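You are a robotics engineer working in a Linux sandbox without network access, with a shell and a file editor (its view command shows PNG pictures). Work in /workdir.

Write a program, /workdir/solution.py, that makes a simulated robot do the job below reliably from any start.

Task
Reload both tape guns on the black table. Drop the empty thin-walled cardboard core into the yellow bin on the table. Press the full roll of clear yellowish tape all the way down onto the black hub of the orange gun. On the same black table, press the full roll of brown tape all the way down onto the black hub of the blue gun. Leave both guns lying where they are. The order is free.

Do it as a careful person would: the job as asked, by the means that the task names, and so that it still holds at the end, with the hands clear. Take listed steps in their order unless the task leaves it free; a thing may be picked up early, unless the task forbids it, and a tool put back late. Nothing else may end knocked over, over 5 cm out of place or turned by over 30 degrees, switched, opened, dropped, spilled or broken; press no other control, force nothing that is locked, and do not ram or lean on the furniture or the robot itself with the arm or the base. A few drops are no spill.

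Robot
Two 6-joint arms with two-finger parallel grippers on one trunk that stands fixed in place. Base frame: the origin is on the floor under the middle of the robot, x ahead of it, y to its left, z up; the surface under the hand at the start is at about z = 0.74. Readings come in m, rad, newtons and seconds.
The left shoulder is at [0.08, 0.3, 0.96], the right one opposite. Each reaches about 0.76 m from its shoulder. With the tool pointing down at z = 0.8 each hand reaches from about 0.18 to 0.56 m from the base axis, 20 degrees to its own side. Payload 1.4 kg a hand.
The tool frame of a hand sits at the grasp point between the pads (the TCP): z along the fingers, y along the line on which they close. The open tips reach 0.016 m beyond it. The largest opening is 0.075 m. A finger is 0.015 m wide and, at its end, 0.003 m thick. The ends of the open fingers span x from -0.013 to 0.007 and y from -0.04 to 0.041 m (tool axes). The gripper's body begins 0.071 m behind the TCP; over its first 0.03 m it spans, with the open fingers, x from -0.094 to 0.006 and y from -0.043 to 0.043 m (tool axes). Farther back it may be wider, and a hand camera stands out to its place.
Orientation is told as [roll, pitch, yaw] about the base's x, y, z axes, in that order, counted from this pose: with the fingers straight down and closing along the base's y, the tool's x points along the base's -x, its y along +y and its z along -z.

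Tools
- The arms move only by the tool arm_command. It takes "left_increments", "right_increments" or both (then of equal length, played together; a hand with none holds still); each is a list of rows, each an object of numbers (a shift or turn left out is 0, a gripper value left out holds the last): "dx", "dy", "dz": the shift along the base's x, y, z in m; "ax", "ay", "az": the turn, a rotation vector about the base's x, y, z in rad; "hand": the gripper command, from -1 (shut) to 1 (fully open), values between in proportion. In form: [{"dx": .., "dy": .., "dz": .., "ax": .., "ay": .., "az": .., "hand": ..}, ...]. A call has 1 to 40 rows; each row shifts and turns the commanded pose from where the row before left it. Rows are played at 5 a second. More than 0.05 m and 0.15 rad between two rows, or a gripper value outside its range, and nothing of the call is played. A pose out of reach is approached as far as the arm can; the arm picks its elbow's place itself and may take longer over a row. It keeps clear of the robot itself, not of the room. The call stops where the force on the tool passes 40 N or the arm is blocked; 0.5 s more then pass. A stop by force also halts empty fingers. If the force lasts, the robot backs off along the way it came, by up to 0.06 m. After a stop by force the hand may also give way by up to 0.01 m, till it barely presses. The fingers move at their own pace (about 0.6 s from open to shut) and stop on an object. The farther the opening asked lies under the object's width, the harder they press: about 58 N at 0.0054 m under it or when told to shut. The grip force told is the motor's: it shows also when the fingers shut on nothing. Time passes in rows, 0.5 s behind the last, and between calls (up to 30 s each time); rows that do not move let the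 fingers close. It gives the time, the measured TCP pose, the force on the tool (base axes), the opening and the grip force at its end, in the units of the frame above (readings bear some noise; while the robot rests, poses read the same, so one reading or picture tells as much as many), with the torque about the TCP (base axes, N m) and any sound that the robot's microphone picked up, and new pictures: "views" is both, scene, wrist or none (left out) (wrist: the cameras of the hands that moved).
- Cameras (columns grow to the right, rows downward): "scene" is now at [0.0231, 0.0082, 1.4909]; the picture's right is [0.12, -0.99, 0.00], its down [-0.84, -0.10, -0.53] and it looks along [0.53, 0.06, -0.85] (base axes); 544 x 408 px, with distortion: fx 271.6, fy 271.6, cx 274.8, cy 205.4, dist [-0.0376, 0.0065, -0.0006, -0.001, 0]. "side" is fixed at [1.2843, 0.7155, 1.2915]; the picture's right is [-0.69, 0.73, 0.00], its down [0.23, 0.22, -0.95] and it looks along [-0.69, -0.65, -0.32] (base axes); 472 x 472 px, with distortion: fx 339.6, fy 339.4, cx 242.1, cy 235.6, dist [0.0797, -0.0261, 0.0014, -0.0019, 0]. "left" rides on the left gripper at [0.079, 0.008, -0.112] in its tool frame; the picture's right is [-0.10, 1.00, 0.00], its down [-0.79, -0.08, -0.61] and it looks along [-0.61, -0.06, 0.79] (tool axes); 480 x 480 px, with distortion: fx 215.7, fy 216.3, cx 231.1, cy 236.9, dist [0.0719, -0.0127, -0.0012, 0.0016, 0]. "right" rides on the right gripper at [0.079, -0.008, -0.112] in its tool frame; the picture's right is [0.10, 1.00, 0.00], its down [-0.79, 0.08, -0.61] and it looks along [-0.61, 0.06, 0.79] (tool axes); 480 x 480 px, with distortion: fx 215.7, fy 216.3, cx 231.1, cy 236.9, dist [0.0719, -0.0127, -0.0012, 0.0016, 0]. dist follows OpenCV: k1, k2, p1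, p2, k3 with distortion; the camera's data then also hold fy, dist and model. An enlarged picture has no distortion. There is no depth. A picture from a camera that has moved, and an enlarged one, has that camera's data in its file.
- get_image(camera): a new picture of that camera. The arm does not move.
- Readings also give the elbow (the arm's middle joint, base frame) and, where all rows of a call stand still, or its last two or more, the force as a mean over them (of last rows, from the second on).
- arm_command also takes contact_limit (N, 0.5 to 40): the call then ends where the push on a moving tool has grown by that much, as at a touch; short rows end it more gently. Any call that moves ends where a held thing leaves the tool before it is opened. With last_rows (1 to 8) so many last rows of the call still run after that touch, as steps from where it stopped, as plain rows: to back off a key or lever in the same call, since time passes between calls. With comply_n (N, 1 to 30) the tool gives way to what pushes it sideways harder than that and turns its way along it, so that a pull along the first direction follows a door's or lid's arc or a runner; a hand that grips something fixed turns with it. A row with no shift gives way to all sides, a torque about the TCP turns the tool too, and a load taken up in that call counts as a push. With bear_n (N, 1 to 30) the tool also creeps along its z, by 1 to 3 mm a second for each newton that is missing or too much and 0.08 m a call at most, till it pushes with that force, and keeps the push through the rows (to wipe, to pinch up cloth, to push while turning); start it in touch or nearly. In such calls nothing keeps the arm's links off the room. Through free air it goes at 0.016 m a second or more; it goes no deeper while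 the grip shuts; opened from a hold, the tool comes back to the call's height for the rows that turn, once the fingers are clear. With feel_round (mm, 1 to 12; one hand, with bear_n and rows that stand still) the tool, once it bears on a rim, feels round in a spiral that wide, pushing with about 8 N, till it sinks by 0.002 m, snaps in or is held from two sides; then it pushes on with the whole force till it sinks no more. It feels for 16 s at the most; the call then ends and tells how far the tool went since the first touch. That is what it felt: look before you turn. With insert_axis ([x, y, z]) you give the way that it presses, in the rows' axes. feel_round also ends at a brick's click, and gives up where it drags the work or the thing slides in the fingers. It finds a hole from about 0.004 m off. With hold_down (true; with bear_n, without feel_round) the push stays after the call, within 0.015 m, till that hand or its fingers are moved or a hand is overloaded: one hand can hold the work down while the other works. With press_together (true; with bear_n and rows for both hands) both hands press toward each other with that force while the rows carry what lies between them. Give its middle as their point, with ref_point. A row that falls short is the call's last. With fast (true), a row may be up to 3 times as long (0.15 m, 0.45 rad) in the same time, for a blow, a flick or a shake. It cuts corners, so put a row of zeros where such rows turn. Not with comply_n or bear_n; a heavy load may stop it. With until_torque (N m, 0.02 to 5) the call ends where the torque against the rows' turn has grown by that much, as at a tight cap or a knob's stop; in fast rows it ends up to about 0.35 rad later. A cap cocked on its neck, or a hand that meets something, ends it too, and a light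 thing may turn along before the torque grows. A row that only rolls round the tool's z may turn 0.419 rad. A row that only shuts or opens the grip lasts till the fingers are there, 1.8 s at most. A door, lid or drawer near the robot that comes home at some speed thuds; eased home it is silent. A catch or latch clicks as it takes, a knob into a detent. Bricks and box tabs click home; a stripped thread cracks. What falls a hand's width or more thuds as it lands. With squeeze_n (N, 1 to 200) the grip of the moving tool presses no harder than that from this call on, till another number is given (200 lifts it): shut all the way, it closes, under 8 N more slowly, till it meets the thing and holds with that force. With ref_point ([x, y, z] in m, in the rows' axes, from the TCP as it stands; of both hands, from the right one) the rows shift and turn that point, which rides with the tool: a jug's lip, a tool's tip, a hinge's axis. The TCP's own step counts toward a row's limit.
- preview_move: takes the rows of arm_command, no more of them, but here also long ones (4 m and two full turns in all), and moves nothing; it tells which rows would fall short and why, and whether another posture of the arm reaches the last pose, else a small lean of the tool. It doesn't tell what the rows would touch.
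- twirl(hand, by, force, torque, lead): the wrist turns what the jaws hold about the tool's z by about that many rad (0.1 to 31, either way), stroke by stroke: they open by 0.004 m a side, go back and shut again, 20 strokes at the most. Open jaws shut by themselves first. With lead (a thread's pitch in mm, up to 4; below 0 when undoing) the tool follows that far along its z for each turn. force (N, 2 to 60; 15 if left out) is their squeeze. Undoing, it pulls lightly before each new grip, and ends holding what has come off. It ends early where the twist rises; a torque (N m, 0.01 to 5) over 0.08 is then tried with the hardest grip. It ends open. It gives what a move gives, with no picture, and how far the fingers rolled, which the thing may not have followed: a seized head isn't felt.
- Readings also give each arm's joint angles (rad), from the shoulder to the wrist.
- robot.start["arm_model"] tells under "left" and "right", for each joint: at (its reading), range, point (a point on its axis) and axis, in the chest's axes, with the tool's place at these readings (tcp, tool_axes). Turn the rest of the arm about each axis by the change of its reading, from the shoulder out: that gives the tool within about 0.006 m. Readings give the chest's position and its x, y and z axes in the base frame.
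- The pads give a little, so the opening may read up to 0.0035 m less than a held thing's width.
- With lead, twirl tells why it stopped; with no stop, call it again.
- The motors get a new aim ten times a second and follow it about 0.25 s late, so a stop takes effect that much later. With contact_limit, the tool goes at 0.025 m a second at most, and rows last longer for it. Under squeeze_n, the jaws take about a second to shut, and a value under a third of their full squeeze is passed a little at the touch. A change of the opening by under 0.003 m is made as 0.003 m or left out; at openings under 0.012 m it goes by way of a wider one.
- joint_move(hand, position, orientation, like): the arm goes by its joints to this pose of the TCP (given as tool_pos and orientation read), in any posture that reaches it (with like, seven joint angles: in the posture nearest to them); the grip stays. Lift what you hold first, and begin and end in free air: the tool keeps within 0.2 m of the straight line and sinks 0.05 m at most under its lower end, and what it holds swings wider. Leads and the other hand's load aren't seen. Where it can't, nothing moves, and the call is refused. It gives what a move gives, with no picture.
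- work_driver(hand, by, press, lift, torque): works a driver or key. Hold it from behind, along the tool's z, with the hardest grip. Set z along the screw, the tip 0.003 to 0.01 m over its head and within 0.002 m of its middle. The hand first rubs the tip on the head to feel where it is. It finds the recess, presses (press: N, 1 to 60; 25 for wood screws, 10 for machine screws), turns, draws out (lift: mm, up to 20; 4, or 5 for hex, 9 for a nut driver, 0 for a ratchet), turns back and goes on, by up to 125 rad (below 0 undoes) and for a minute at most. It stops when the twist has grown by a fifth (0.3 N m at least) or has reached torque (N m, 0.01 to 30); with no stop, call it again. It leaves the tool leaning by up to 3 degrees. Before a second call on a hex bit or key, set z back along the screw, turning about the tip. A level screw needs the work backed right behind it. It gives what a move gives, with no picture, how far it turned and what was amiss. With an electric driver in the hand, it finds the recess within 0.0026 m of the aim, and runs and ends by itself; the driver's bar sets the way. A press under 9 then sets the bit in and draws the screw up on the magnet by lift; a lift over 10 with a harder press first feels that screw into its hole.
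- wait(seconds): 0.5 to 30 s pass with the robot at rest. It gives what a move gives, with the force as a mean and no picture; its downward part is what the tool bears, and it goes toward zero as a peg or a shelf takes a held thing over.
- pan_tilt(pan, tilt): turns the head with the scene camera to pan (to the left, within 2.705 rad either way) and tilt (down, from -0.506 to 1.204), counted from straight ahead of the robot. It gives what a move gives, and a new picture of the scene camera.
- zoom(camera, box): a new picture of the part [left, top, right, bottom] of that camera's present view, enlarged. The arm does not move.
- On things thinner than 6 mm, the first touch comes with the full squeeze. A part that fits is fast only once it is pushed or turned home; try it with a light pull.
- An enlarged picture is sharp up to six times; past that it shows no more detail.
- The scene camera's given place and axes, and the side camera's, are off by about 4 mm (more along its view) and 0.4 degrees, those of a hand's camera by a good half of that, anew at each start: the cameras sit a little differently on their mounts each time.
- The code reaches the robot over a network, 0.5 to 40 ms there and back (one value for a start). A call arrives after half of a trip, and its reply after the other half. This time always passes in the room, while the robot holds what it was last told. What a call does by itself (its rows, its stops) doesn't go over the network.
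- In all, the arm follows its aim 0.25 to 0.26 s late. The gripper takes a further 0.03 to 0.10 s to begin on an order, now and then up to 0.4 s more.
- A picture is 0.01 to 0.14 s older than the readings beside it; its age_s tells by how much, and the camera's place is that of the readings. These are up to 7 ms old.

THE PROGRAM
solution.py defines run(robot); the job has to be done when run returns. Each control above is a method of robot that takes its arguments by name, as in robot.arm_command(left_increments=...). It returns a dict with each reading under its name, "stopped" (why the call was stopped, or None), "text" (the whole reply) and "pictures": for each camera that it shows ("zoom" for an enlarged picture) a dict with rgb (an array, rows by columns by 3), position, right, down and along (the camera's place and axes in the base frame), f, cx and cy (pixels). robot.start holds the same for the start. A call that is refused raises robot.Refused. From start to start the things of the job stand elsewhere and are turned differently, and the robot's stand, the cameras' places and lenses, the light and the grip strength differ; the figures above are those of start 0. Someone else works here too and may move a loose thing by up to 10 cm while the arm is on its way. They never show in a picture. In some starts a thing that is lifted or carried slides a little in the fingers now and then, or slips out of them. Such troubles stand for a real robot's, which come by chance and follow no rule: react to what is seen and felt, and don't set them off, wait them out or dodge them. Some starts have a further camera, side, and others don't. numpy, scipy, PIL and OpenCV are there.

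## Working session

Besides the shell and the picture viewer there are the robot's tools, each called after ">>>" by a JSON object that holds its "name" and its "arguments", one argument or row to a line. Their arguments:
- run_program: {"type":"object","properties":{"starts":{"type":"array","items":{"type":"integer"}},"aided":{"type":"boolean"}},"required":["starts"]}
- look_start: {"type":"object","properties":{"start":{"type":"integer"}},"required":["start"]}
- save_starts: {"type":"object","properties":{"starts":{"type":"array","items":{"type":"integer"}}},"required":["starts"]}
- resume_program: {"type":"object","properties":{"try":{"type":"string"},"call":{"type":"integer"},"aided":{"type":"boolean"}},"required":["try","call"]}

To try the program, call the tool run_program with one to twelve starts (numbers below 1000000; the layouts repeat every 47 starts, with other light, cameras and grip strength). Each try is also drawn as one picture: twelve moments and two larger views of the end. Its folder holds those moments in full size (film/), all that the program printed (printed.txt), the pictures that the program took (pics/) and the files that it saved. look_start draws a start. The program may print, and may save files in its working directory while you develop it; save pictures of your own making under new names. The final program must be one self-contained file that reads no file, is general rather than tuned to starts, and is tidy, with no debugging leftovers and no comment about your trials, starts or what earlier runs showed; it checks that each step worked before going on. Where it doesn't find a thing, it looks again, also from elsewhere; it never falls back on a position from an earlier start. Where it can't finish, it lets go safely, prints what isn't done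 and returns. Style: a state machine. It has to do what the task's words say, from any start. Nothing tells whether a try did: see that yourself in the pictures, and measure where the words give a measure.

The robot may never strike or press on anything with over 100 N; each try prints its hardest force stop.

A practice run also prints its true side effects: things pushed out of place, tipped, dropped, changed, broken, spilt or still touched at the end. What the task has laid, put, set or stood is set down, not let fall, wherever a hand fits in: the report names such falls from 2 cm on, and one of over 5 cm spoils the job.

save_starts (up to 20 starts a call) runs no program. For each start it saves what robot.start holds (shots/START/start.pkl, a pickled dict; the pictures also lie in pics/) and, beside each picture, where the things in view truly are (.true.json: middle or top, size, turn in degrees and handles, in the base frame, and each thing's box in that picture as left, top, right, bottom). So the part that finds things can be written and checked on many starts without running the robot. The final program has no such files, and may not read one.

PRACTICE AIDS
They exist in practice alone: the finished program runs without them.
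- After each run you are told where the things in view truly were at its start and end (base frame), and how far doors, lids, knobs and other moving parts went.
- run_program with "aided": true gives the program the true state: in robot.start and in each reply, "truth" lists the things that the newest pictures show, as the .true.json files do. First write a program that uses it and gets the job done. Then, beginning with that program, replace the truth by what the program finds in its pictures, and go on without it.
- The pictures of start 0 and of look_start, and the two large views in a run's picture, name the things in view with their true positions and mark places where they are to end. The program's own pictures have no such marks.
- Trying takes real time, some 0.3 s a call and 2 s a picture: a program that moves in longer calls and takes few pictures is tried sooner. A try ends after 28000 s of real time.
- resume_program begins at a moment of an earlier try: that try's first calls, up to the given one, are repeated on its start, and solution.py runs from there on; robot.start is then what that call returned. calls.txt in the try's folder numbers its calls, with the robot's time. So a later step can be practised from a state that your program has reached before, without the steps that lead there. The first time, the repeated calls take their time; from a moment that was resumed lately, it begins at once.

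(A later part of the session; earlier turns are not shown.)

```bash
cd /workdir && cat src/e_world.py src/f_plan.py
```

```text
# ---------------------------------------------------------------- the table

# Upright blocks (x0, y0, x1, y1, radius, height) in a gun's frame, whose origin is its hub.
HUB_BLOCKS = [(0, 0, 0, 0, 0.04, HUB_TOP), (0, 0, 0, 0, 0.012, 0.097)]
GUN_BLOCKS = [(0.086, 0.003, 0.086, -0.053, 0.006, 0.079), (0.035, -0.1, 0.062, -0.099, 0.021, 0.084),
              (0.08, -0.088, 0.1, -0.068, 0.006, 0.08), (0.1, -0.068, 0.118, -0.075, 0.004, 0.08),
              (0.02, -0.114, -0.025, -0.122, 0.003, 0.08), (0.105, -0.002, 0.198, 0.026, 0.021, 0.058)]
# The robot's own plate, arm feet and mast, in the base frame.
ROBOT_BLOCKS = [(0.06, -0.34, 0.06, 0.34, 0.107, 0.853), (0.147, -0.425, 0.147, 0.425, 0.02, 0.853),
                (0.06, 0.3, 0.06, 0.3, 0.055, 1.0), (0.06, -0.3, 0.06, -0.3, 0.055, 1.0), (0, 0, 0, 0, 0.05, 1.6)]


@dataclass
class Placed:
    """Where a gun's hub or the bin's middle stands on the table, and which way it lies."""
    foot: np.ndarray
    heading: float

    def to_base(self, points):
        return self.foot + np.asarray(points, float) @ turn(self.heading * UP).T

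    def to_own(self, points):
        return (points - self.foot) @ turn(self.heading * UP)

    def blocks(self, own):
        return [(*self.to_base([x0, y0, 0])[:2], *self.to_base([x1, y1, 0])[:2], radius, TABLE + height)
                for x0, y0, x1, y1, radius, height in own]


@dataclass
class World:
    """What was last seen of the things."""
    tubes: dict = field(default_factory=dict)
    guns: dict = field(default_factory=dict)
    bin: Placed = None

    def blocks(self, without=()):
        """All obstacles as upright blocks, less the tubes and the guns' hubs named in `without`."""
        blocks = list(ROBOT_BLOCKS)
        for kind, rim in self.tubes.items():
            if kind not in without:
                top = rim.centre[2] + RADIUS[kind] * np.sin(rim.tilt)
                blocks.append((*rim.centre[:2], *rim.foot[:2], RADIUS[kind], top))
        for colour, gun in self.guns.items():
            blocks += gun.blocks(GUN_BLOCKS + ([] if colour in without else HUB_BLOCKS))
        if self.bin:
            x, y, height = BIN_SIZE / [2, 2, 1] - [0.003, 0.003, 0]
            corners = [(x, y), (-x, y), (-x, -y), (x, -y)]
            blocks += self.bin.blocks([(*corners[i - 1], *corners[i], 0.004, height) for i in range(4)])
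        return np.array(blocks)

    def clearance(self, centres, radii, without=()):
        """The least distance from sets of balls to the table and what stands on it."""
        x, y, z = np.moveaxis(centres, -1, 0)
        least = z - TABLE
        for x0, y0, x1, y1, radius, top in self.blocks(without):
            dx, dy = x1 - x0, y1 - y0
            share = np.clip(((x - x0) * dx + (y - y0) * dy) / (dx * dx + dy * dy + 1e-12), 0, 1)
            beside, above = np.hypot(x - x0 - share * dx, y - y0 - share * dy) - radius, z - top
            outside = np.hypot(np.maximum(beside, 0), np.maximum(above, 0))
            least = np.minimum(least, outside + np.minimum(np.maximum(beside, above), 0))
        return (least - radii).min(-1)

    def in_bin(self, point):
        return self.bin is not None and bool((abs(self.bin.to_own(point)[:2]) < BIN_SIZE[:2] / 2).all())

    def over_seat(self, kind):
        """How far a roll on its own hub is from being home; None if it isn't on it."""
        rim, gun = self.tubes.get(kind), self.guns.get(GUN_OF.get(kind))
        if rim and gun and gap_xy(rim.foot, gun.foot) < 0.012 and rim.foot[2] < TABLE + ON_HUB and rim.tilt < ASKEW:
            return rim.foot[2] - TABLE - SEAT
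        return None


class Eyes:
    """The cameras. The head camera is levelled on the rims that stand on the table."""

    def __init__(self, link):
        self.link = link
        self.shift, self.twist = np.zeros(3), np.eye(3)
        self.levelled = False
        self.whole = None

    def corrected(self, picture):
        view = View(picture)
        view.position, view.axes = view.position + view.axes @ self.shift, view.axes @ self.twist
        return view

    def aim(self, pan, tilt):
        self.whole = self.corrected(self.link.call("pan_tilt", pan=float(pan), tilt=float(tilt))["pictures"]["scene"])
        return self.whole

    def overview(self):
        self.whole = self.corrected(self.link.call("get_image", camera="scene")["pictures"]["scene"])
        return self.whole

    def close_up(self, point, half):
        """An enlarged head picture that shows at least `half` metres round a point."""
        size = self.whole.size
        box = size / size[1] * np.clip(half / self.whole.pixel_size(point), size[1] / 12, size[1] / 2)
        middle = np.clip(self.whole.project(point), box, size - box)
        corners = [int(round(v)) for v in np.r_[middle - box, middle + box]]
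        return self.corrected(self.link.call("zoom", camera="scene", box=corners)["pictures"]["zoom"])

    def from_hand(self, arm):
        return View(self.link.call("get_image", camera=arm.name)["pictures"][arm.name])

    def level(self, rims):
        """Find the head camera's error in height and tilt from rims known to stand on the table."""
        view = self.whole

        def misses(x):
            tilt = turn(np.r_[x[1:], 0])
            heights = np.array([view.position[2] + x[0] + (tilt @ (rim.centre - view.position))[2] for rim in rims])
            leans = np.ravel([(tilt @ rim.normal)[:2] for rim in rims])
            return np.r_[(heights - TABLE - TUBE_HEIGHT) / 0.0007, leans / 0.0025, x / [0.006, 0.008, 0.008]]

        x = least_squares(misses, np.zeros(3), x_scale=0.005, loss="soft_l1").x
        tilt = turn(np.r_[x[1:], 0])
        self.shift, self.twist = x[0] * view.axes[2], view.axes.T @ tilt @ view.axes
        for rim in rims:
            rim.centre, rim.normal = view.position + x[0] * UP + tilt @ (rim.centre - view.position), tilt @ rim.normal
        view.position, view.axes = view.position + x[0] * UP, tilt @ view.axes
        self.levelled = True

    @staticmethod
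    def places(height, step):
        """A grid over all that is in front of the robot, at a height over the table."""
        return grid(np.arange(0.15, 1.0, step), span(0.85, step), [TABLE + height])[:, :, 0]

    def find_tubes(self, world, wanted):
        """Add the standing tubes of this view to the world, until the wanted kinds are there."""
        found = []
        for guess in rim_guesses(self.whole, self.places(TUBE_HEIGHT + 0.003, 0.0025), UP, 0.7, 15, len(RADIUS) + 3):
            if wanted <= set(world.tubes):
                break
            view = self.close_up(guess, 0.09)
            rim = find_rim(view, guess, within=0.025, least=0.6)
            if rim and abs(rim.foot[2] - TABLE - 0.03) < 0.06:
                kind = "core" if world.in_bin(rim.centre) else tube_kind(view, rim)
                if world.tubes.setdefault(kind, rim) is rim and rim.low:
                    found.append(rim)
        if found and not self.levelled:
            self.level(found)

    def find_fallen(self, world, kind, gun):
        """Add a roll of this view that hangs askew on its gun's hub or lies on its side."""
        for guess in [gun.foot + KNOB_TOP * UP, *RollFinder(self.whole, kind).guesses(self.places(0.06, 0.005))]:
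            view = self.close_up(guess, 0.13)
            rim, score = RollFinder(view, kind).fit(guess)
            note('fallen', kind, guess * 1000, (rim.centre + rim.foot) * 500, np.degrees(rim.tilt), score)
            if score >= ROLL_MATCH and 0.02 < (rim.centre[2] + rim.foot[2]) / 2 - TABLE < 0.14:
                world.tubes[kind] = find_rim(view, rim.centre, rim.normal, least=0.7, full=True) or rim
                return

    def knob_near(self, foot, colour, within=0.03):
        """A hub's foot from a close look at its knob, or None."""
        top = flat(foot) + (TABLE + KNOB_TOP) * UP
        view = self.close_up(top, within + 0.04)
        if within > 0.05:
            top, score = find_knob(view, top, within, colour)
            if score < KNOB_MATCH or not view.shows(top, 30):
                return None
            within = 0.006
        top, score = find_knob(view, top, within, colour)
        return top - KNOB_TOP * UP if score >= KNOB_MATCH else None

    def find_gun(self, colour, last=None):
        """A gun, sought first where it was last seen and then wherever its colour shows; or None."""
        searches = [(last.foot, 0.03)] if last else []
        searches += [(guess, 0.16) for guess in gun_guesses(self.whole, self.places(0.05, 0.005), colour)]
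        for around, within in searches:
            foot = self.knob_near(around, colour, within)
            if foot is not None:
                return Placed(foot, gun_heading(self.whole, foot, colour))
        return None

    def find_bin(self):
        finder = BinFinder(self.whole)
        for guess in finder.guesses(self.places(0.07, 0.005)):
            pose, score = finder.fit(guess)
            if score >= BIN_MATCH:
                return Placed(np.r_[pose[:2], TABLE], pose[2])
        return None

    def bin_mouth(self, placed):
        """How yellow each square millimetre of the bin's opening looks."""
        own = grid(span(BIN_SIZE[0] / 2 - 0.008, 0.001), span(BIN_SIZE[1] / 2 - 0.008, 0.001), BIN_SIZE[2:])[:, :, 0]
        view = self.close_up(placed.foot + BIN_SIZE[2] * UP, 0.14)
        return blur(paint(view.colours(placed.to_base(own)), "yellow"), 1.5)

    def has_moved(self, foot, colour):
        """Whether a thing's colour shows round it where it didn't in the last whole picture."""
        places = foot + grid(span(0.3, 0.004), span(0.3, 0.004), [0.05])[:, :, 0]
        before, now = (blur(paint(view.colours(places), colour), 1.0) for view in (self.whole, self.overview()))
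        new = (now > 0.6) & (maximum_filter(before, 5) < 0.2)
        note('new paint', colour, new.sum(), (before > 0.6).sum())
        return new.sum() > 20 + 0.15 * (before > 0.6).sum()

# ---------------------------------------------------------------- planning

GRIP_LENGTH, GRIP_DEPTH = 0.026, 0.017          # how far the fingers reach along a wall, and at least down it
HOVER = 0.075                                   # height over a rim from which the hand comes down
WAY_CLEARANCE, SAG = 0.025, 0.13                # room kept on the way, and more per squared metre of reach
BENT_ELBOW = 0.75                               # a straighter arm has little reach left to make up for its sag
YAWS = np.radians(np.arange(-180.0, 180.0, 10.0))


def nominal_load(kind, pitch, side):
    """Where an upright tube lies in a hand that takes its wall; side is where its middle is."""
    axes = tool_axes(0.0, pitch)
    middle = (RADIUS[kind] + BORE) / 2 - 0.001
    depth = max(GRIP_LENGTH * np.cos(pitch), GRIP_DEPTH)
    centre = axes @ TIP + [0.009 * np.cos(pitch) - depth * np.tan(pitch) / 2, side * middle, depth]
    return Load(kind, centre @ axes, UP @ axes)


def pose_for(load, centre, axes):
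    """The tool's pose that puts a load's rim at a centre."""
    return centre - apply(axes, load.centre), axes


def rate(arm, world, position, axes, opening, without, load=None):
    """The cost of poses for nearness to joint ends and obstacles; infinite where they won't do."""
    angles, slack = arm.linkage.angles(position, axes), arm.linkage.slack(position, axes)
    centres, radii = arm.balls(position, axes, opening, load)
    clear = world.clearance(centres, radii, without)
    shoulder, elbow = (arm.linkage.joints(angles)[..., i, None, :] for i in (0, 1))
    upper = shoulder + np.linspace(0, 1, 6)[:, None] * (elbow - shoulder)
    camera = position + apply(axes, CAMERA)
    clear = np.minimum(clear, np.linalg.norm(upper - camera[..., None, :], axis=-1).min(-1) - 0.08)
    cost = 4 * np.maximum(0.3 - slack, 0) + 100 * np.maximum(0.025 - clear, 0) + 0.25 * abs(angles[..., 4:]).sum(-1)
    cost += 2 * np.maximum(np.linalg.norm(position - arm.linkage.base, axis=-1) - 0.45, 0)
    return np.where((slack > 0.07) & (clear > 0.005), cost, np.inf)


def hiding_cost(arm, eye, load, position, axes):
    """The cost of poses for how much of a held rim the arm hides from the head camera."""
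    centres, radii = arm.balls(position, axes, wall(load.kind))
    joints = arm.linkage.joints(arm.linkage.angles(position, axes))
    limbs = [joints[..., i, :] * (1 - share) + joints[..., i + 1, :] * share
             for i, count in ((1, 5), (2, 3)) for share in np.linspace(0, 1, count)]
    centres = np.concatenate([centres, np.stack(limbs, -2)], -2) - eye
    radii = np.r_[radii, np.full(len(limbs), 0.045)]
    rim = position[..., None, :] + (load.centre + CARD * spokes(load.normal, 16)) @ np.swapaxes(axes, -1, -2) - eye
    along = unit(rim) @ np.swapaxes(centres, -1, -2)
    off = (centres ** 2).sum(-1)[..., None, :] - along ** 2
    hidden = ((off < radii ** 2) & (along < np.linalg.norm(rim, axis=-1)[..., None])).any(-1).mean(-1)
    return 8 * np.maximum(hidden - 0.25, 0)


def best_axes(arm, world, load, rim, heights, opening, without, eye=None):
    """The best way round a tube for a hand that holds it at some heights over a rim: cost and tool axes."""
    straight = turn_onto(FINGERS_DOWN @ load.normal, UP) @ FINGERS_DOWN
    ways = turn_onto(UP, rim.normal) @ turn(np.multiply.outer(YAWS, UP)) @ straight
    centres = rim.centre + np.multiply.outer(heights, rim.normal)
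    position, axes = pose_for(load, centres, np.repeat(ways[:, None], len(heights), 1))
    cost = rate(arm, world, position, axes, opening, without)
    if eye is not None:
        cost += hiding_cost(arm, eye, load, position, axes)
    elbow = arm.linkage.angles(position, axes)[..., 2].min(1)
    cost = cost.max(1) + 4 * np.maximum(BENT_ELBOW - elbow, 0)
    return cost.min(), ways[cost.argmin()]


def standing_at(spot, lift=0.0):
    """The rim of a tube that stands upright at a spot, or that much above it."""
    return Rim(flat(spot) + (TABLE + TUBE_HEIGHT + lift) * UP, UP)


def plan_pick(arm, world, load, rim):
    return best_axes(arm, world, load, rim, [0.0, 0.04, HOVER, 0.1], wall(load.kind) + GRASP_PLAY, [load.kind])


def plan_mount(arm, world, load, eye):
    colour = GUN_OF[load.kind]
    seat = standing_at(world.guns[colour].foot, SEAT)
    opening = wall(load.kind) + RELEASE_PLAY
    return best_axes(arm, world, load, seat, [0.012, 0.06, 0.135], opening, [load.kind, colour], eye)


def plan_stand(arm, world, load, spot):
    return best_axes(arm, world, load, standing_at(spot), [0.0, 0.04, 0.1], wall(load.kind) + GRASP_PLAY, [load.kind])


def plan_drop(arm, world, load, eye):
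    """The best pose from which to let the core go into the bin: cost, and position, axes, the way down to it."""
    own = grid(span(0.06, 0.015), span(0.014, 0.007), [0.0]).reshape(-1, 3)
    spots = world.bin.to_base(own)
    toward = bearing(world.bin.foot - arm.linkage.base)
    turns = grid(toward + span(0.6, 0.15), np.radians(np.arange(10.0, 91.0, 10.0))).reshape(-1, 2)
    axes = tool_axes(*turns.T)
    tilt = np.arccos(np.clip(apply(axes, load.normal)[:, 2], -1, 1))
    middle = load.centre - TUBE_HEIGHT / 2 * load.normal
    above = TABLE + BIN_SIZE[2] + 0.08
    position = spots[:, None] - apply(axes, middle) + (above - TABLE) * UP
    spot, way = np.nonzero((arm.linkage.slack(position, axes) > 0.07) & (tilt < 1.15))
    if not len(spot):
        return np.inf, None
    position, axes = position[spot, way], axes[way]
    body = load.balls()
    inside = world.bin.to_own(position[:, None] + body[:, :3] @ np.swapaxes(axes, -1, -2))
    room = ((BIN_SIZE[:2] / 2 - [0.012, 0.005] - abs(inside[..., :2])).min(-1) - body[:, 3]).min(1)
    cost = np.where(room > 0.008, 100 * np.maximum(0.03 - room, 0), np.inf)
    cost += 1.5 * tilt[way] ** 2 + 0.5 * abs(turns[way, 0] - toward)
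    keep = np.argsort(cost)[:60]
    cost = cost[keep] + 0.6 * hiding_cost(arm, eye, load, position[keep], axes[keep])
    sinks = np.arange(0.0, 0.15, 0.02)
    position = position[keep, None] - np.multiply.outer(sinks, UP)
    axes = np.repeat(axes[keep, None], len(sinks), 1)
    on_way = np.maximum.accumulate(rate(arm, world, position, axes, DROP_OPENING, ["core"], load), 1)
    cost = cost[:, None] + on_way + 10 * (sinks[-1] - sinks)
    best = np.unravel_index(cost.argmin(), cost.shape)
    return cost[best], (position[best], axes[best], sinks[best[1]])


def plan_press(arm, world, kind, rim):
    """The best way to put both open fingertips on a roll's face: cost, axes, TCP from the rim."""
    ways = grid(YAWS, np.radians(np.arange(10.0, 66.0, 5.0)), [-1.0, 1.0]).reshape(-1, 3)
    axes = tool_axes(ways[:, 0], ways[:, 1])
    chord = 0.027 * ways[:, 2:] * heading(ways[:, 0])
    offset = chord - apply(axes, TIP)
    heights = np.array([-0.004, 0.03, HOVER])
    position = rim.centre + offset[:, None] + np.multiply.outer(heights, UP)
    stack = np.repeat(axes[:, None], len(heights), 1)
    cost = rate(arm, world, position, stack, OPEN, [kind, GUN_OF[kind]]).max(1)
    cost += np.where(arm.linkage.slack(position[:, 0] - 0.04 * UP, axes) > 0.05, 0, np.inf)
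    cost += 1.5 * abs(ways[:, 1] - 0.35) + 0.3 * (ways[:, 2] > 0) + 400 * chord @ flat(rim.normal)
    best = cost.argmin()
    return cost[best], axes[best], offset[best]


@dataclass
class Errand:
    """One tube's trip: which arm takes it how by which rim, and to where ("hub", "bin" or "table")."""
    cost: float
    arm: Arm
    load: Load
    rim: Rim
    axes: np.ndarray
    goal: str
    spot: np.ndarray = None


def holds(kind):
    """The ways to hold a tube, with what each costs."""
    best = 0.6 if kind == "core" else 0.4
    for pitch in np.radians(np.arange(0.0, 41.0 if kind == "core" else 61.0, 5.0)):
        for side in (1, -1):
            yield 2.5 * abs(pitch - best), nominal_load(kind, pitch, side)


def rank_holds(arms, kind, ending):
    """Every arm and hold for which an ending can be planned, the cheapest first."""
    ways = [(cost + ending(arm, load)[0], arm, load) for arm in arms for cost, load in holds(kind)]
    return sorted((way for way in ways if np.isfinite(way[0])), key=lambda way: way[0])


def best_errand(world, rim, ways, goal, spot=None):
    """The cheapest of the ranked ways with which the tube can also be picked up, or None."""
    best = None
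    for cost, arm, load in ways:
        if best and cost >= best.cost:
            break
        for end in [rim, Rim(rim.foot, -rim.normal)] if rim.tilt > LYING else [rim]:
            extra, axes = plan_pick(arm, world, load, end)
            if np.isfinite(extra) and (best is None or cost + extra < best.cost):
                best = Errand(cost + extra, arm, load, end, axes, goal, spot)
    return best


def free_spots(world, kind):
    """Places with room for a tube; they lie between things, so they are on the table."""
    feet = [rim.foot for rim in world.tubes.values()] + [gun.foot for gun in world.guns.values()]
    feet += [gun.to_base([0.19, 0.025, 0]) for gun in world.guns.values()]
    hull = cv2.convexHull(np.array(feet, np.float32)[:, :2].copy())
    spots = grid(np.arange(0.2, 0.8, 0.03), span(0.7, 0.03), [TABLE + 0.03]).reshape(-1, 3)
    spots = spots[[cv2.pointPolygonTest(hull, (float(x), float(y)), True) > -0.01 for x, y, _ in spots]]
    ring = spots[:, None] + np.vstack([np.zeros(3), (RADIUS[kind] - 0.005) * spokes(UP, 12), 0.025 * spokes(UP, 6)])
    return spots[world.clearance(ring, 0.005, [kind]) > 0.02]


def plan_relay(arms, world, kind, ways):
    """A trip to a free place from which the tube can be brought home."""
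    rim = world.tubes[kind]
    options = []
    for spot in free_spots(world, kind):
        onward = best_errand(world, standing_at(spot), ways[:3], "table")
        if onward and gap_xy(spot, rim.centre) > 0.04:
            options.append((onward.cost + 2 * gap_xy(spot, rim.centre), spot))
    for _, spot in sorted(options, key=lambda option: option[0])[:8]:
        stands = rank_holds(arms, kind, lambda arm, load: plan_stand(arm, world, load, spot))
        errand = best_errand(world, rim, stands, "table", spot)
        if errand:
            return errand
    return None


def plan_errand(arms, world, kind, eye, relay):
    """The trip that brings a tube home or, with relay and failing that, nearer to it.

    A roll that crowds its hub is first stood on the table, so that the hub can be seen afresh.
    """
    rim, gun = world.tubes[kind], world.guns.get(GUN_OF.get(kind))
    ending, goal = (plan_mount, "hub") if gun else (plan_drop, "bin")
    ways = rank_holds(arms, kind, lambda arm, load: ending(arm, world, load, eye))
    errand = best_errand(world, rim, ways, goal)
    if ways and ((relay and errand is None) or (gun and rim.crowds(gun))):
        return plan_relay(arms, world, kind, ways) or errand
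    return errand


def ladder(linkage, position, axes, floor):
    """The arm's angles at steps straight above a pose, from a floor up, as far as it reaches well."""
    steps = position + np.multiply.outer(np.arange(0.0, 0.25, 0.015), UP)
    axes = np.repeat(axes[None], len(steps), 0)
    top = max(np.minimum.accumulate(linkage.slack(steps, axes) > 0.15).sum(), 1)
    return linkage.angles(steps, axes)[min((steps[:, 2] < floor).sum(), top - 1):top]


def low_stretch(arm, world, goal, wanted, without):
    """Poses by which a load goes toward a goal just over the table, for as far as that way is free."""
    position, axes = arm.told
    centres, radii = arm.balls(position, axes, arm.gap, arm.load)
    lift = max(TABLE + wanted + 0.005 - (centres[:, 2] - radii).min(), 0.0)
    shares = np.linspace(0, 1, 30)[:, None]
    positions = position + lift * UP + shares * flat(goal[0] - position)
    turns = turn(shares * turn_vector(goal[1] @ axes.T)) @ axes
    clear = world.clearance(*arm.balls(positions, turns, arm.gap, arm.load), without)
    free = np.minimum.accumulate((clear >= wanted) & (arm.linkage.slack(positions, turns) > 0.15))
    return list(zip(positions[free], turns[free]))


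def plan_way(arm, world, goal, without):
    """Poses from where the tool is told to be to a goal: up as far as needed, across, and down.

    A full roll tumbles far if it falls from a height, so it goes up only where something is in its way.
    """
    linkage, start = arm.linkage, [arm.told]
    wanted = WAY_CLEARANCE + SAG * max(gap_xy(end[0], linkage.base) for end in (arm.told, goal)) ** 2
    if arm.load and arm.load.kind != "core":
        start += low_stretch(arm, world, goal, wanted, without)
    ends = start[-1], goal
    floor = TABLE if arm.load else max(end[0][2] for end in ends)
    here, there = (ladder(linkage, *end, floor) for end in ends)
    heights = grid(*(linkage.pose(steps)[0][:, 2] for steps in (here, there)))
    effort = 4 * heights.max(-1) + heights.sum(-1)
    best = None
    for i, j in sorted(np.ndindex(effort.shape), key=effort.__getitem__):
        path = linkage.pose(here[i] + np.linspace(0, 1, 40)[:, None] * (there[j] - here[i]))
        clear = world.clearance(*arm.balls(*path, max(arm.gap, arm.opening), arm.load), without).min()
        if best is None or clear > best[0] + 0.002:
            best = clear, path
        if clear >= wanted:
            break
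    if best[0] < 0.003:
        raise Setback(f"no free way for the {arm.name} arm")
    note('way', best[0] * 1000, 'low', gap_xy(start[0][0], start[-1][0]), 'z', ends[0][0][2], best[1][0][0, 2], best[1][0][:, 2].max(), best[1][0][-1, 2], goal[0][2])
    return paced([*start, *zip(*best[1]), goal], 0.028 if arm.load else 0.04)


def paced(poses, pace):
    """A way through poses, cut into rows of about `pace` metres that start and end gently."""
    positions = np.array([position for position, _ in poses])
    turns = Rotation.from_matrix([axes for _, axes in poses])
    shifts, spins = np.linalg.norm(np.diff(positions, axis=0), axis=1), (turns[1:] * turns[:-1].inv()).magnitude()
    times = np.r_[0, np.cumsum(np.maximum(shifts / pace, spins / 0.12) + 1e-6)]
    count = int(times[-1] * 1.15) + 2
    share = np.arange(1, count + 1) / count
    moments = np.minimum(times[-1] * (share - 0.5 * np.sin(2 * np.pi * share) / (2 * np.pi)), times[-1])
    places = np.stack([np.interp(moments, times, values) for values in positions.T], -1)
    return list(zip(places, Slerp(times, turns)(moments).as_matrix()))
```

```bash
cd /workdir && cat src/g_job.py
```

```text
# ---------------------------------------------------------------- the job

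HEAD_TILT = 0.95
HEAD_POSES = [(0.0, HEAD_TILT), (0.6, HEAD_TILT), (-0.6, HEAD_TILT), (0.0, 0.7), (0.0, 1.2)]
MOST_TRIPS, MOST_PRESSES = 8, 4                 # for each tube
MOST_SETBACKS = 24                              # after so many, no new step is begun
SEATED_WITHIN = 0.003                           # a roll this near to its seat is home
SAFE_DEPTH = 0.010                              # a shallower hold is taken anew
CORE_PATCH = 400                                # square millimetres of the bin's yellow that a core in it hides
TOUCH_FORCE, MOUNT_FORCE, PRESS_FORCE = 8.0, 16.0, 14.0
UNDONE = {"core": "the empty core is not in the yellow bin",
          "clear": "the clear roll is not pressed home on the orange gun",
          "brown": "the brown roll is not pressed home on the blue gun"}


class State(Enum):
    SURVEY = auto()
    CHOOSE = auto()
    APPROACH = auto()
    GRASP = auto()
    DROP = auto()
    ALIGN = auto()
    MOUNT = auto()
    STAND = auto()
    PRESS = auto()
    RECOVER = auto()
    END = auto()


class Job:
    """The state machine. Each state is a method that returns the next state or raises a Setback."""

    def __init__(self, robot):
        self.link = Link(robot)
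        self.arms = [Arm(self.link, name) for name in ("left", "right")]
        self.eyes = Eyes(self.link)
        self.world = World()
        self.kind = self.arm = self.errand = self.held = self.empty_bin = None
        self.finished = set()
        self.trips, self.presses = Counter(), Counter()
        self.setbacks = []

    def run(self):
        steps = {State.SURVEY: self.survey, State.CHOOSE: self.choose, State.APPROACH: self.approach,
                 State.GRASP: self.grasp, State.DROP: self.drop, State.ALIGN: self.align, State.MOUNT: self.mount,
                 State.STAND: self.stand, State.PRESS: self.press, State.RECOVER: self.recover}
        state = State.SURVEY
        while state is not State.END:
            try:
                state = steps[state]()
            except Setback as setback:
                print(f"Setback in {state.name}: {setback}.")
                self.setbacks.append(state)
                state = State.RECOVER if len(self.setbacks) < MOST_SETBACKS + 4 else State.END
        for kind, text in UNDONE.items():
            if not self.done(kind):
                print(f"Not done: {text}.")

    # -- what several states share

    def done(self, kind):
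        """Whether the last survey shows a tube where it belongs; a roll must have been pressed, too."""
        rim, height = self.world.tubes.get(kind), self.world.over_seat(kind)
        if kind == "core":
            return self.world.in_bin(rim.centre) if rim else kind in self.finished
        return kind in self.finished and height is not None and height < SEATED_WITHIN

    def workable(self, kind):
        """Whether a tube still needs work, and it and its goal have been found."""
        goal = self.world.bin if kind == "core" else self.world.guns.get(GUN_OF[kind])
        return goal is not None and kind in self.world.tubes and not self.done(kind)

    def travel(self, arm, goal, opening=None, without=()):
        """Move an arm to a pose by a way that is clear of the things."""
        arm.play(plan_way(arm, self.world, goal, without), opening, still=1)
        arm.lead = np.zeros(6)
        arm.learn(*goal)

    def park(self):
        """Bring both hands to the sides, clear of the things and out of the head camera's view."""
        for arm in self.arms:
            if not arm.parked:
                self.travel(arm, arm.rest, without=[self.kind])
                arm.told = arm.pose

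    def rim_near(self, view, rim, **options):
        return find_rim(view, rim.centre, rim.normal, full=self.kind != "core", **options)

    def sight(self, rim, within):
        """A tube by the hand camera: its rim as the arm must aim for it, and the hand's skew."""
        seen = self.rim_near(self.eyes.from_hand(self.arm), rim, within=0.03, lean=0.12)
        if seen:
            skew, position = turn_onto(rim.normal, seen.normal), self.arm.pose[0]
            centre = position + skew.T @ (seen.centre - position)
            note('bias', (centre - rim.centre) * 1000, np.degrees(turn_vector(skew)), seen.support)
            if np.linalg.norm(centre - rim.centre) < within:
                return Rim(centre, rim.normal), skew
        raise Setback(f"the {self.kind} tube isn't where it was")

    def check_hold(self):
        """See that the tube is in the fingers, and measure how it lies there."""
        arm = self.arm
        if not arm.pinches(self.kind):
            raise Setback(f"the {self.kind} tube isn't in the hand")
        if arm.load.in_sight:
            position, axes = arm.pose
            seen = self.rim_near(self.eyes.from_hand(arm), arm.load.rim(position, axes), least=0.35, lean=0.2)
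            if seen is None:
                raise Setback(f"the {self.kind} tube isn't seen in the hand")
            arm.load = Load(self.kind, (seen.centre - position) @ axes, seen.normal @ axes)
            note('load', arm.load.centre * 1000, np.degrees(arm.load.normal), 'depth', (arm.load.centre - TIP) @ arm.load.normal * 1000, seen.support)

    def check_bin(self):
        """See whether the core has arrived: it hides yellow that showed while the bin was empty."""
        self.eyes.overview()
        hidden = (self.empty_bin > 0.5) & (self.eyes.bin_mouth(self.world.bin) < 0.25)
        self.empty_bin = None
        note('core patch', hidden.sum())
        if hidden.sum() > CORE_PATCH:
            self.finished.add("core")

    def held_rim(self):
        """The held tube's rim as the head camera sees it, or None."""
        expected = self.arm.load.rim(*self.arm.pose)
        return self.rim_near(self.eyes.close_up(expected.centre, 0.08), expected, within=0.025, lean=0.2)

    def seek_fallen(self, kind, gun):
        """Look on for a roll that wasn't found standing. It may hide the knob of its gun, given as last seen."""
        world = self.world
        for pan, tilt in HEAD_POSES:
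            if kind not in world.tubes:
                self.eyes.aim(pan, tilt)
                self.eyes.find_fallen(world, kind, gun)
        rim, found = world.tubes.get(kind), world.guns.get(GUN_OF[kind])
        if rim is None or not rim.crowds(gun):
            return
        if found is None or min(gap_xy(found.foot, rim.foot), gap_xy(found.foot, gun.foot)) > 0.035:
            perched = rim.tilt < LYING and gap_xy(rim.foot, gun.foot) < RADIUS[kind]
            world.guns[GUN_OF[kind]] = Placed(flat(rim.foot) + TABLE * UP, gun.heading) if perched else gun

    def let_go(self, play):
        """Open the fingers on a tube that has its support, and draw them out of it."""
        arm = self.arm
        arm.relax()
        arm.grip(wall(self.kind) + play)
        arm.load = None
        arm.rise(0.06)

    # -- the states

    def survey(self):
        """Take the arms out of the way and look at the whole table."""
        self.park()
        if self.empty_bin is not None:
            self.check_bin()
        last, world = self.world, World()
        wanted = set(RADIUS) - (self.finished & {"core"})
        for pan, tilt in HEAD_POSES:
            self.eyes.aim(pan, tilt)
            world.bin = world.bin or self.eyes.find_bin()
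            self.eyes.find_tubes(world, wanted)
            for colour in GUN_OF.values():
                gun = world.guns.get(colour) or self.eyes.find_gun(colour, last.guns.get(colour))
                if gun:
                    world.guns[colour] = gun
            if world.bin and len(world.guns) == len(GUN_OF) and wanted <= set(world.tubes):
                break
        self.world = world
        for kind, colour in GUN_OF.items():
            gun = last.guns.get(colour) or world.guns.get(colour)
            if gun:
                self.seek_fallen(kind, gun)
        return State.CHOOSE

    def choose(self):
        """Pick the next step from what the table shows."""
        if len(self.setbacks) >= MOST_SETBACKS:
            return State.END
        todo = [kind for kind in RADIUS if self.workable(kind)]
        on_hub = [kind for kind in todo if self.world.over_seat(kind) is not None]
        for kind in on_hub:
            if self.presses[kind] < MOST_PRESSES:
                self.kind = kind
                self.presses[kind] += 1
                return State.PRESS
        loose = [kind for kind in todo if kind not in on_hub and self.trips[kind] < MOST_TRIPS]
        for relay in (False, True):
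            for kind in loose:
                self.errand = plan_errand(self.arms, self.world, kind, self.eyes.whole.position, relay)
                if self.errand:
                    self.kind, self.arm = kind, self.errand.arm
                    self.finished.discard(kind)
                    self.trips[kind] += 1
                    self.face_goal()
                    return State.APPROACH
        return State.END

    def face_goal(self):
        """Turn the head to where the tube is to go, and take a fresh look at that place."""
        goal = self.world.bin if self.kind == "core" else self.world.guns[GUN_OF[self.kind]]
        self.eyes.aim(bearing(goal.foot), HEAD_TILT)
        if self.kind == "core":
            self.world.bin = self.eyes.find_bin() or goal
            self.empty_bin = self.eyes.bin_mouth(self.world.bin)
        elif self.errand.goal == "hub":
            foot = self.eyes.knob_near(goal.foot, GUN_OF[self.kind])
            if foot is None:
                raise Setback(f"the {GUN_OF[self.kind]} gun's hub isn't where it was")
            goal.foot = foot

    def approach(self):
        """Bring the open fingers round the tube's wall, guided by the hand camera."""
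        arm, load, axes, rim = self.arm, self.errand.load, self.errand.axes, self.errand.rim
        self.travel(arm, pose_for(load, rim.centre + HOVER * rim.normal, axes), wall(self.kind) + GRASP_PLAY)
        for leeway, height, within in ((0.04, 0.04, 0.005), (0.012, 0.0, 0.003)):
            rim, skew = self.sight(rim, leeway)
            arm.settle(pose_for(load, rim.centre + height * rim.normal, axes)[0], skew @ axes, within)
        if load.in_sight:
            rim, _ = self.sight(rim, 0.012)
        miss = pose_for(load, rim.centre, axes)[0] - arm.pose[0]
        note('miss', miss * 1000, arm.lead * 1000)
        if np.linalg.norm(miss) > 0.009:
            raise Setback("the fingers don't get down beside the wall")
        return State.GRASP

    def grasp(self):
        """Shut the fingers, lift a little and see that the tube came along."""
        arm = self.arm
        arm.grip(0.0)
        if not arm.pinches(self.kind):
            raise Setback(f"the fingers shut to {arm.gap * 1000:.0f} mm, which isn't the wall")
        arm.load = self.errand.load
        arm.rise(0.05)
        self.check_hold()
        if arm.load.depth < SAFE_DEPTH:
            raise Setback(f"the {self.kind} tube hangs on the very fingertips")
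        return {"bin": State.DROP, "hub": State.ALIGN, "table": State.STAND}[self.errand.goal]

    def drop(self):
        """Carry the core into the bin's mouth and let it go."""
        arm = self.arm
        cost, way = plan_drop(arm, self.world, arm.load, self.eyes.whole.position)
        if not np.isfinite(cost):
            raise Setback("the bin can't be reached with this hold")
        position, axes, sink = way
        self.travel(arm, (position + sink * UP, axes), without=["core"])
        if self.eyes.has_moved(self.world.bin.foot, "yellow"):
            raise Setback("the bin isn't where it was")
        self.check_hold()
        seen = self.held_rim()
        if seen:
            position = position + arm.load.rim(*arm.pose).centre - seen.centre
        note('drop shift', (position - way[0]) * 1000, 'sink', sink, 'aim', self.world.bin.to_own(way[0] + axes @ (arm.load.centre - 0.036 * arm.load.normal)) * 1000)
        for share in (0.5, 0.0):
            arm.steer(position + share * sink * UP, axes)
        arm.grip(DROP_OPENING)
        arm.grip(0.0)
        if arm.pinches("core"):
            raise Setback("the core hangs on a finger")
        arm.load = None
        arm.rise(sink)
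        return State.SURVEY

    def align(self):
        """Carry the roll over its hub and line it up, guided by the head camera."""
        arm, colour = self.arm, GUN_OF[self.kind]
        hub = self.world.guns[colour].foot
        cost, axes = plan_mount(arm, self.world, arm.load, self.eyes.whole.position)
        if not np.isfinite(cost):
            raise Setback("the hub can't be reached with this hold")
        self.travel(arm, pose_for(arm.load, standing_at(hub, 0.14).centre, axes), without=[self.kind])
        if self.eyes.has_moved(hub, colour):
            raise Setback(f"the {colour} gun isn't where it was")
        self.check_hold()
        for attempt, height in enumerate((0.125, 0.11, 0.096, 0.084, 0.084, 0.084, 0.096, 0.084, 0.084, 0.084, 0.084)):
            rim = self.held = self.held_rim()
            if rim is None:
                raise Setback(f"the head camera doesn't see the held {self.kind} roll")
            note('align', (rim.foot - hub) * 1000, np.degrees(rim.normal[:2]), rim.support)
            leeway = max(1.0, attempt / 6)
            if rim.foot[2] < TABLE + 0.092 and gap_xy(rim.foot, hub) < 0.0025 * leeway and rim.tilt < 0.025 * leeway:
                return State.MOUNT
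            (position, axes), straight = arm.pose, turn_onto(rim.normal, UP)
            arm.steer(hub + height * UP + straight @ (position - rim.foot), straight @ axes)
        raise Setback("the roll can't be lined up with the hub")

    def mount(self):
        """Push the roll down over the hub as far as the inner finger can go, and let it go."""
        arm = self.arm
        lowest = max(HUB_TOP - TUBE_HEIGHT + arm.load.depth, SEAT)
        left = arm.push_down(self.held.foot[2] - TABLE - lowest, MOUNT_FORCE)
        note('mount left', left * 1000)
        if lowest + left > 0.045:
            rim = self.held_rim()
            if rim is None or rim.foot[2] > TABLE + ON_HUB:
                raise Setback("the roll jams on top of the hub")
        self.let_go(RELEASE_PLAY)
        return State.SURVEY

    def stand(self):
        """Set the held tube down on the free place nearest to the errand's spot."""
        arm, wish = self.arm, self.errand.spot
        for spot in sorted([wish, *free_spots(self.world, self.kind)], key=lambda spot: gap_xy(spot, wish)):
            cost, axes = plan_stand(arm, self.world, arm.load, spot)
            if np.isfinite(cost):
                goal = pose_for(arm.load, standing_at(spot, 0.045).centre, axes)
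                self.travel(arm, goal, without=[self.kind])
                arm.steer(*goal)
                arm.push_down(0.09, TOUCH_FORCE)
                self.let_go(GRASP_PLAY)
                return State.SURVEY
        raise Setback("no free place is within reach")

    def press(self):
        """Press on the roll's face with both fingertips."""
        rim = self.world.tubes[self.kind]
        options = [(plan_press(arm, self.world, self.kind, rim), arm) for arm in self.arms]
        (cost, axes, offset), arm = min(options, key=lambda option: option[0][0])
        if not np.isfinite(cost):
            raise Setback("no hand reaches the roll to press it")
        self.arm = arm
        self.travel(arm, (rim.centre + offset + HOVER * UP, axes), OPEN)
        for leeway, height in ((0.04, 0.035), (0.012, 0.012)):
            rim, skew = self.sight(rim, leeway)
            arm.settle(rim.centre + offset + height * UP, skew @ axes, 0.005)
        arm.push_down(0.1, PRESS_FORCE * (1.7 if self.kind in self.finished else 1.0))
        note('pressed', arm.push, (arm.pose[0] - rim.centre - offset) * 1000)
        arm.relax()
        arm.rise(0.06)
        self.finished.add(self.kind)
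        return State.SURVEY

    def recover(self):
        """Get the hand clear after a setback; a tube that is still held is set down first."""
        arm = self.arm
        if arm is None or arm.parked:
            return State.SURVEY
        if arm.load and arm.pinches(self.kind):
            if self.setbacks[-2:] != [State.STAND] * 2:
                self.errand.spot = self.world.tubes[self.kind].foot
                if arm.push > TOUCH_FORCE:
                    arm.relax()
                arm.rise(0.05)
                return State.STAND
            arm.push_down(0.3, TOUCH_FORCE)
        if arm.opening == 0:
            self.let_go(GRASP_PLAY)
        else:
            arm.relax()
            arm.rise(0.06)
        return State.SURVEY


def run(robot):
    Job(robot).run()
```

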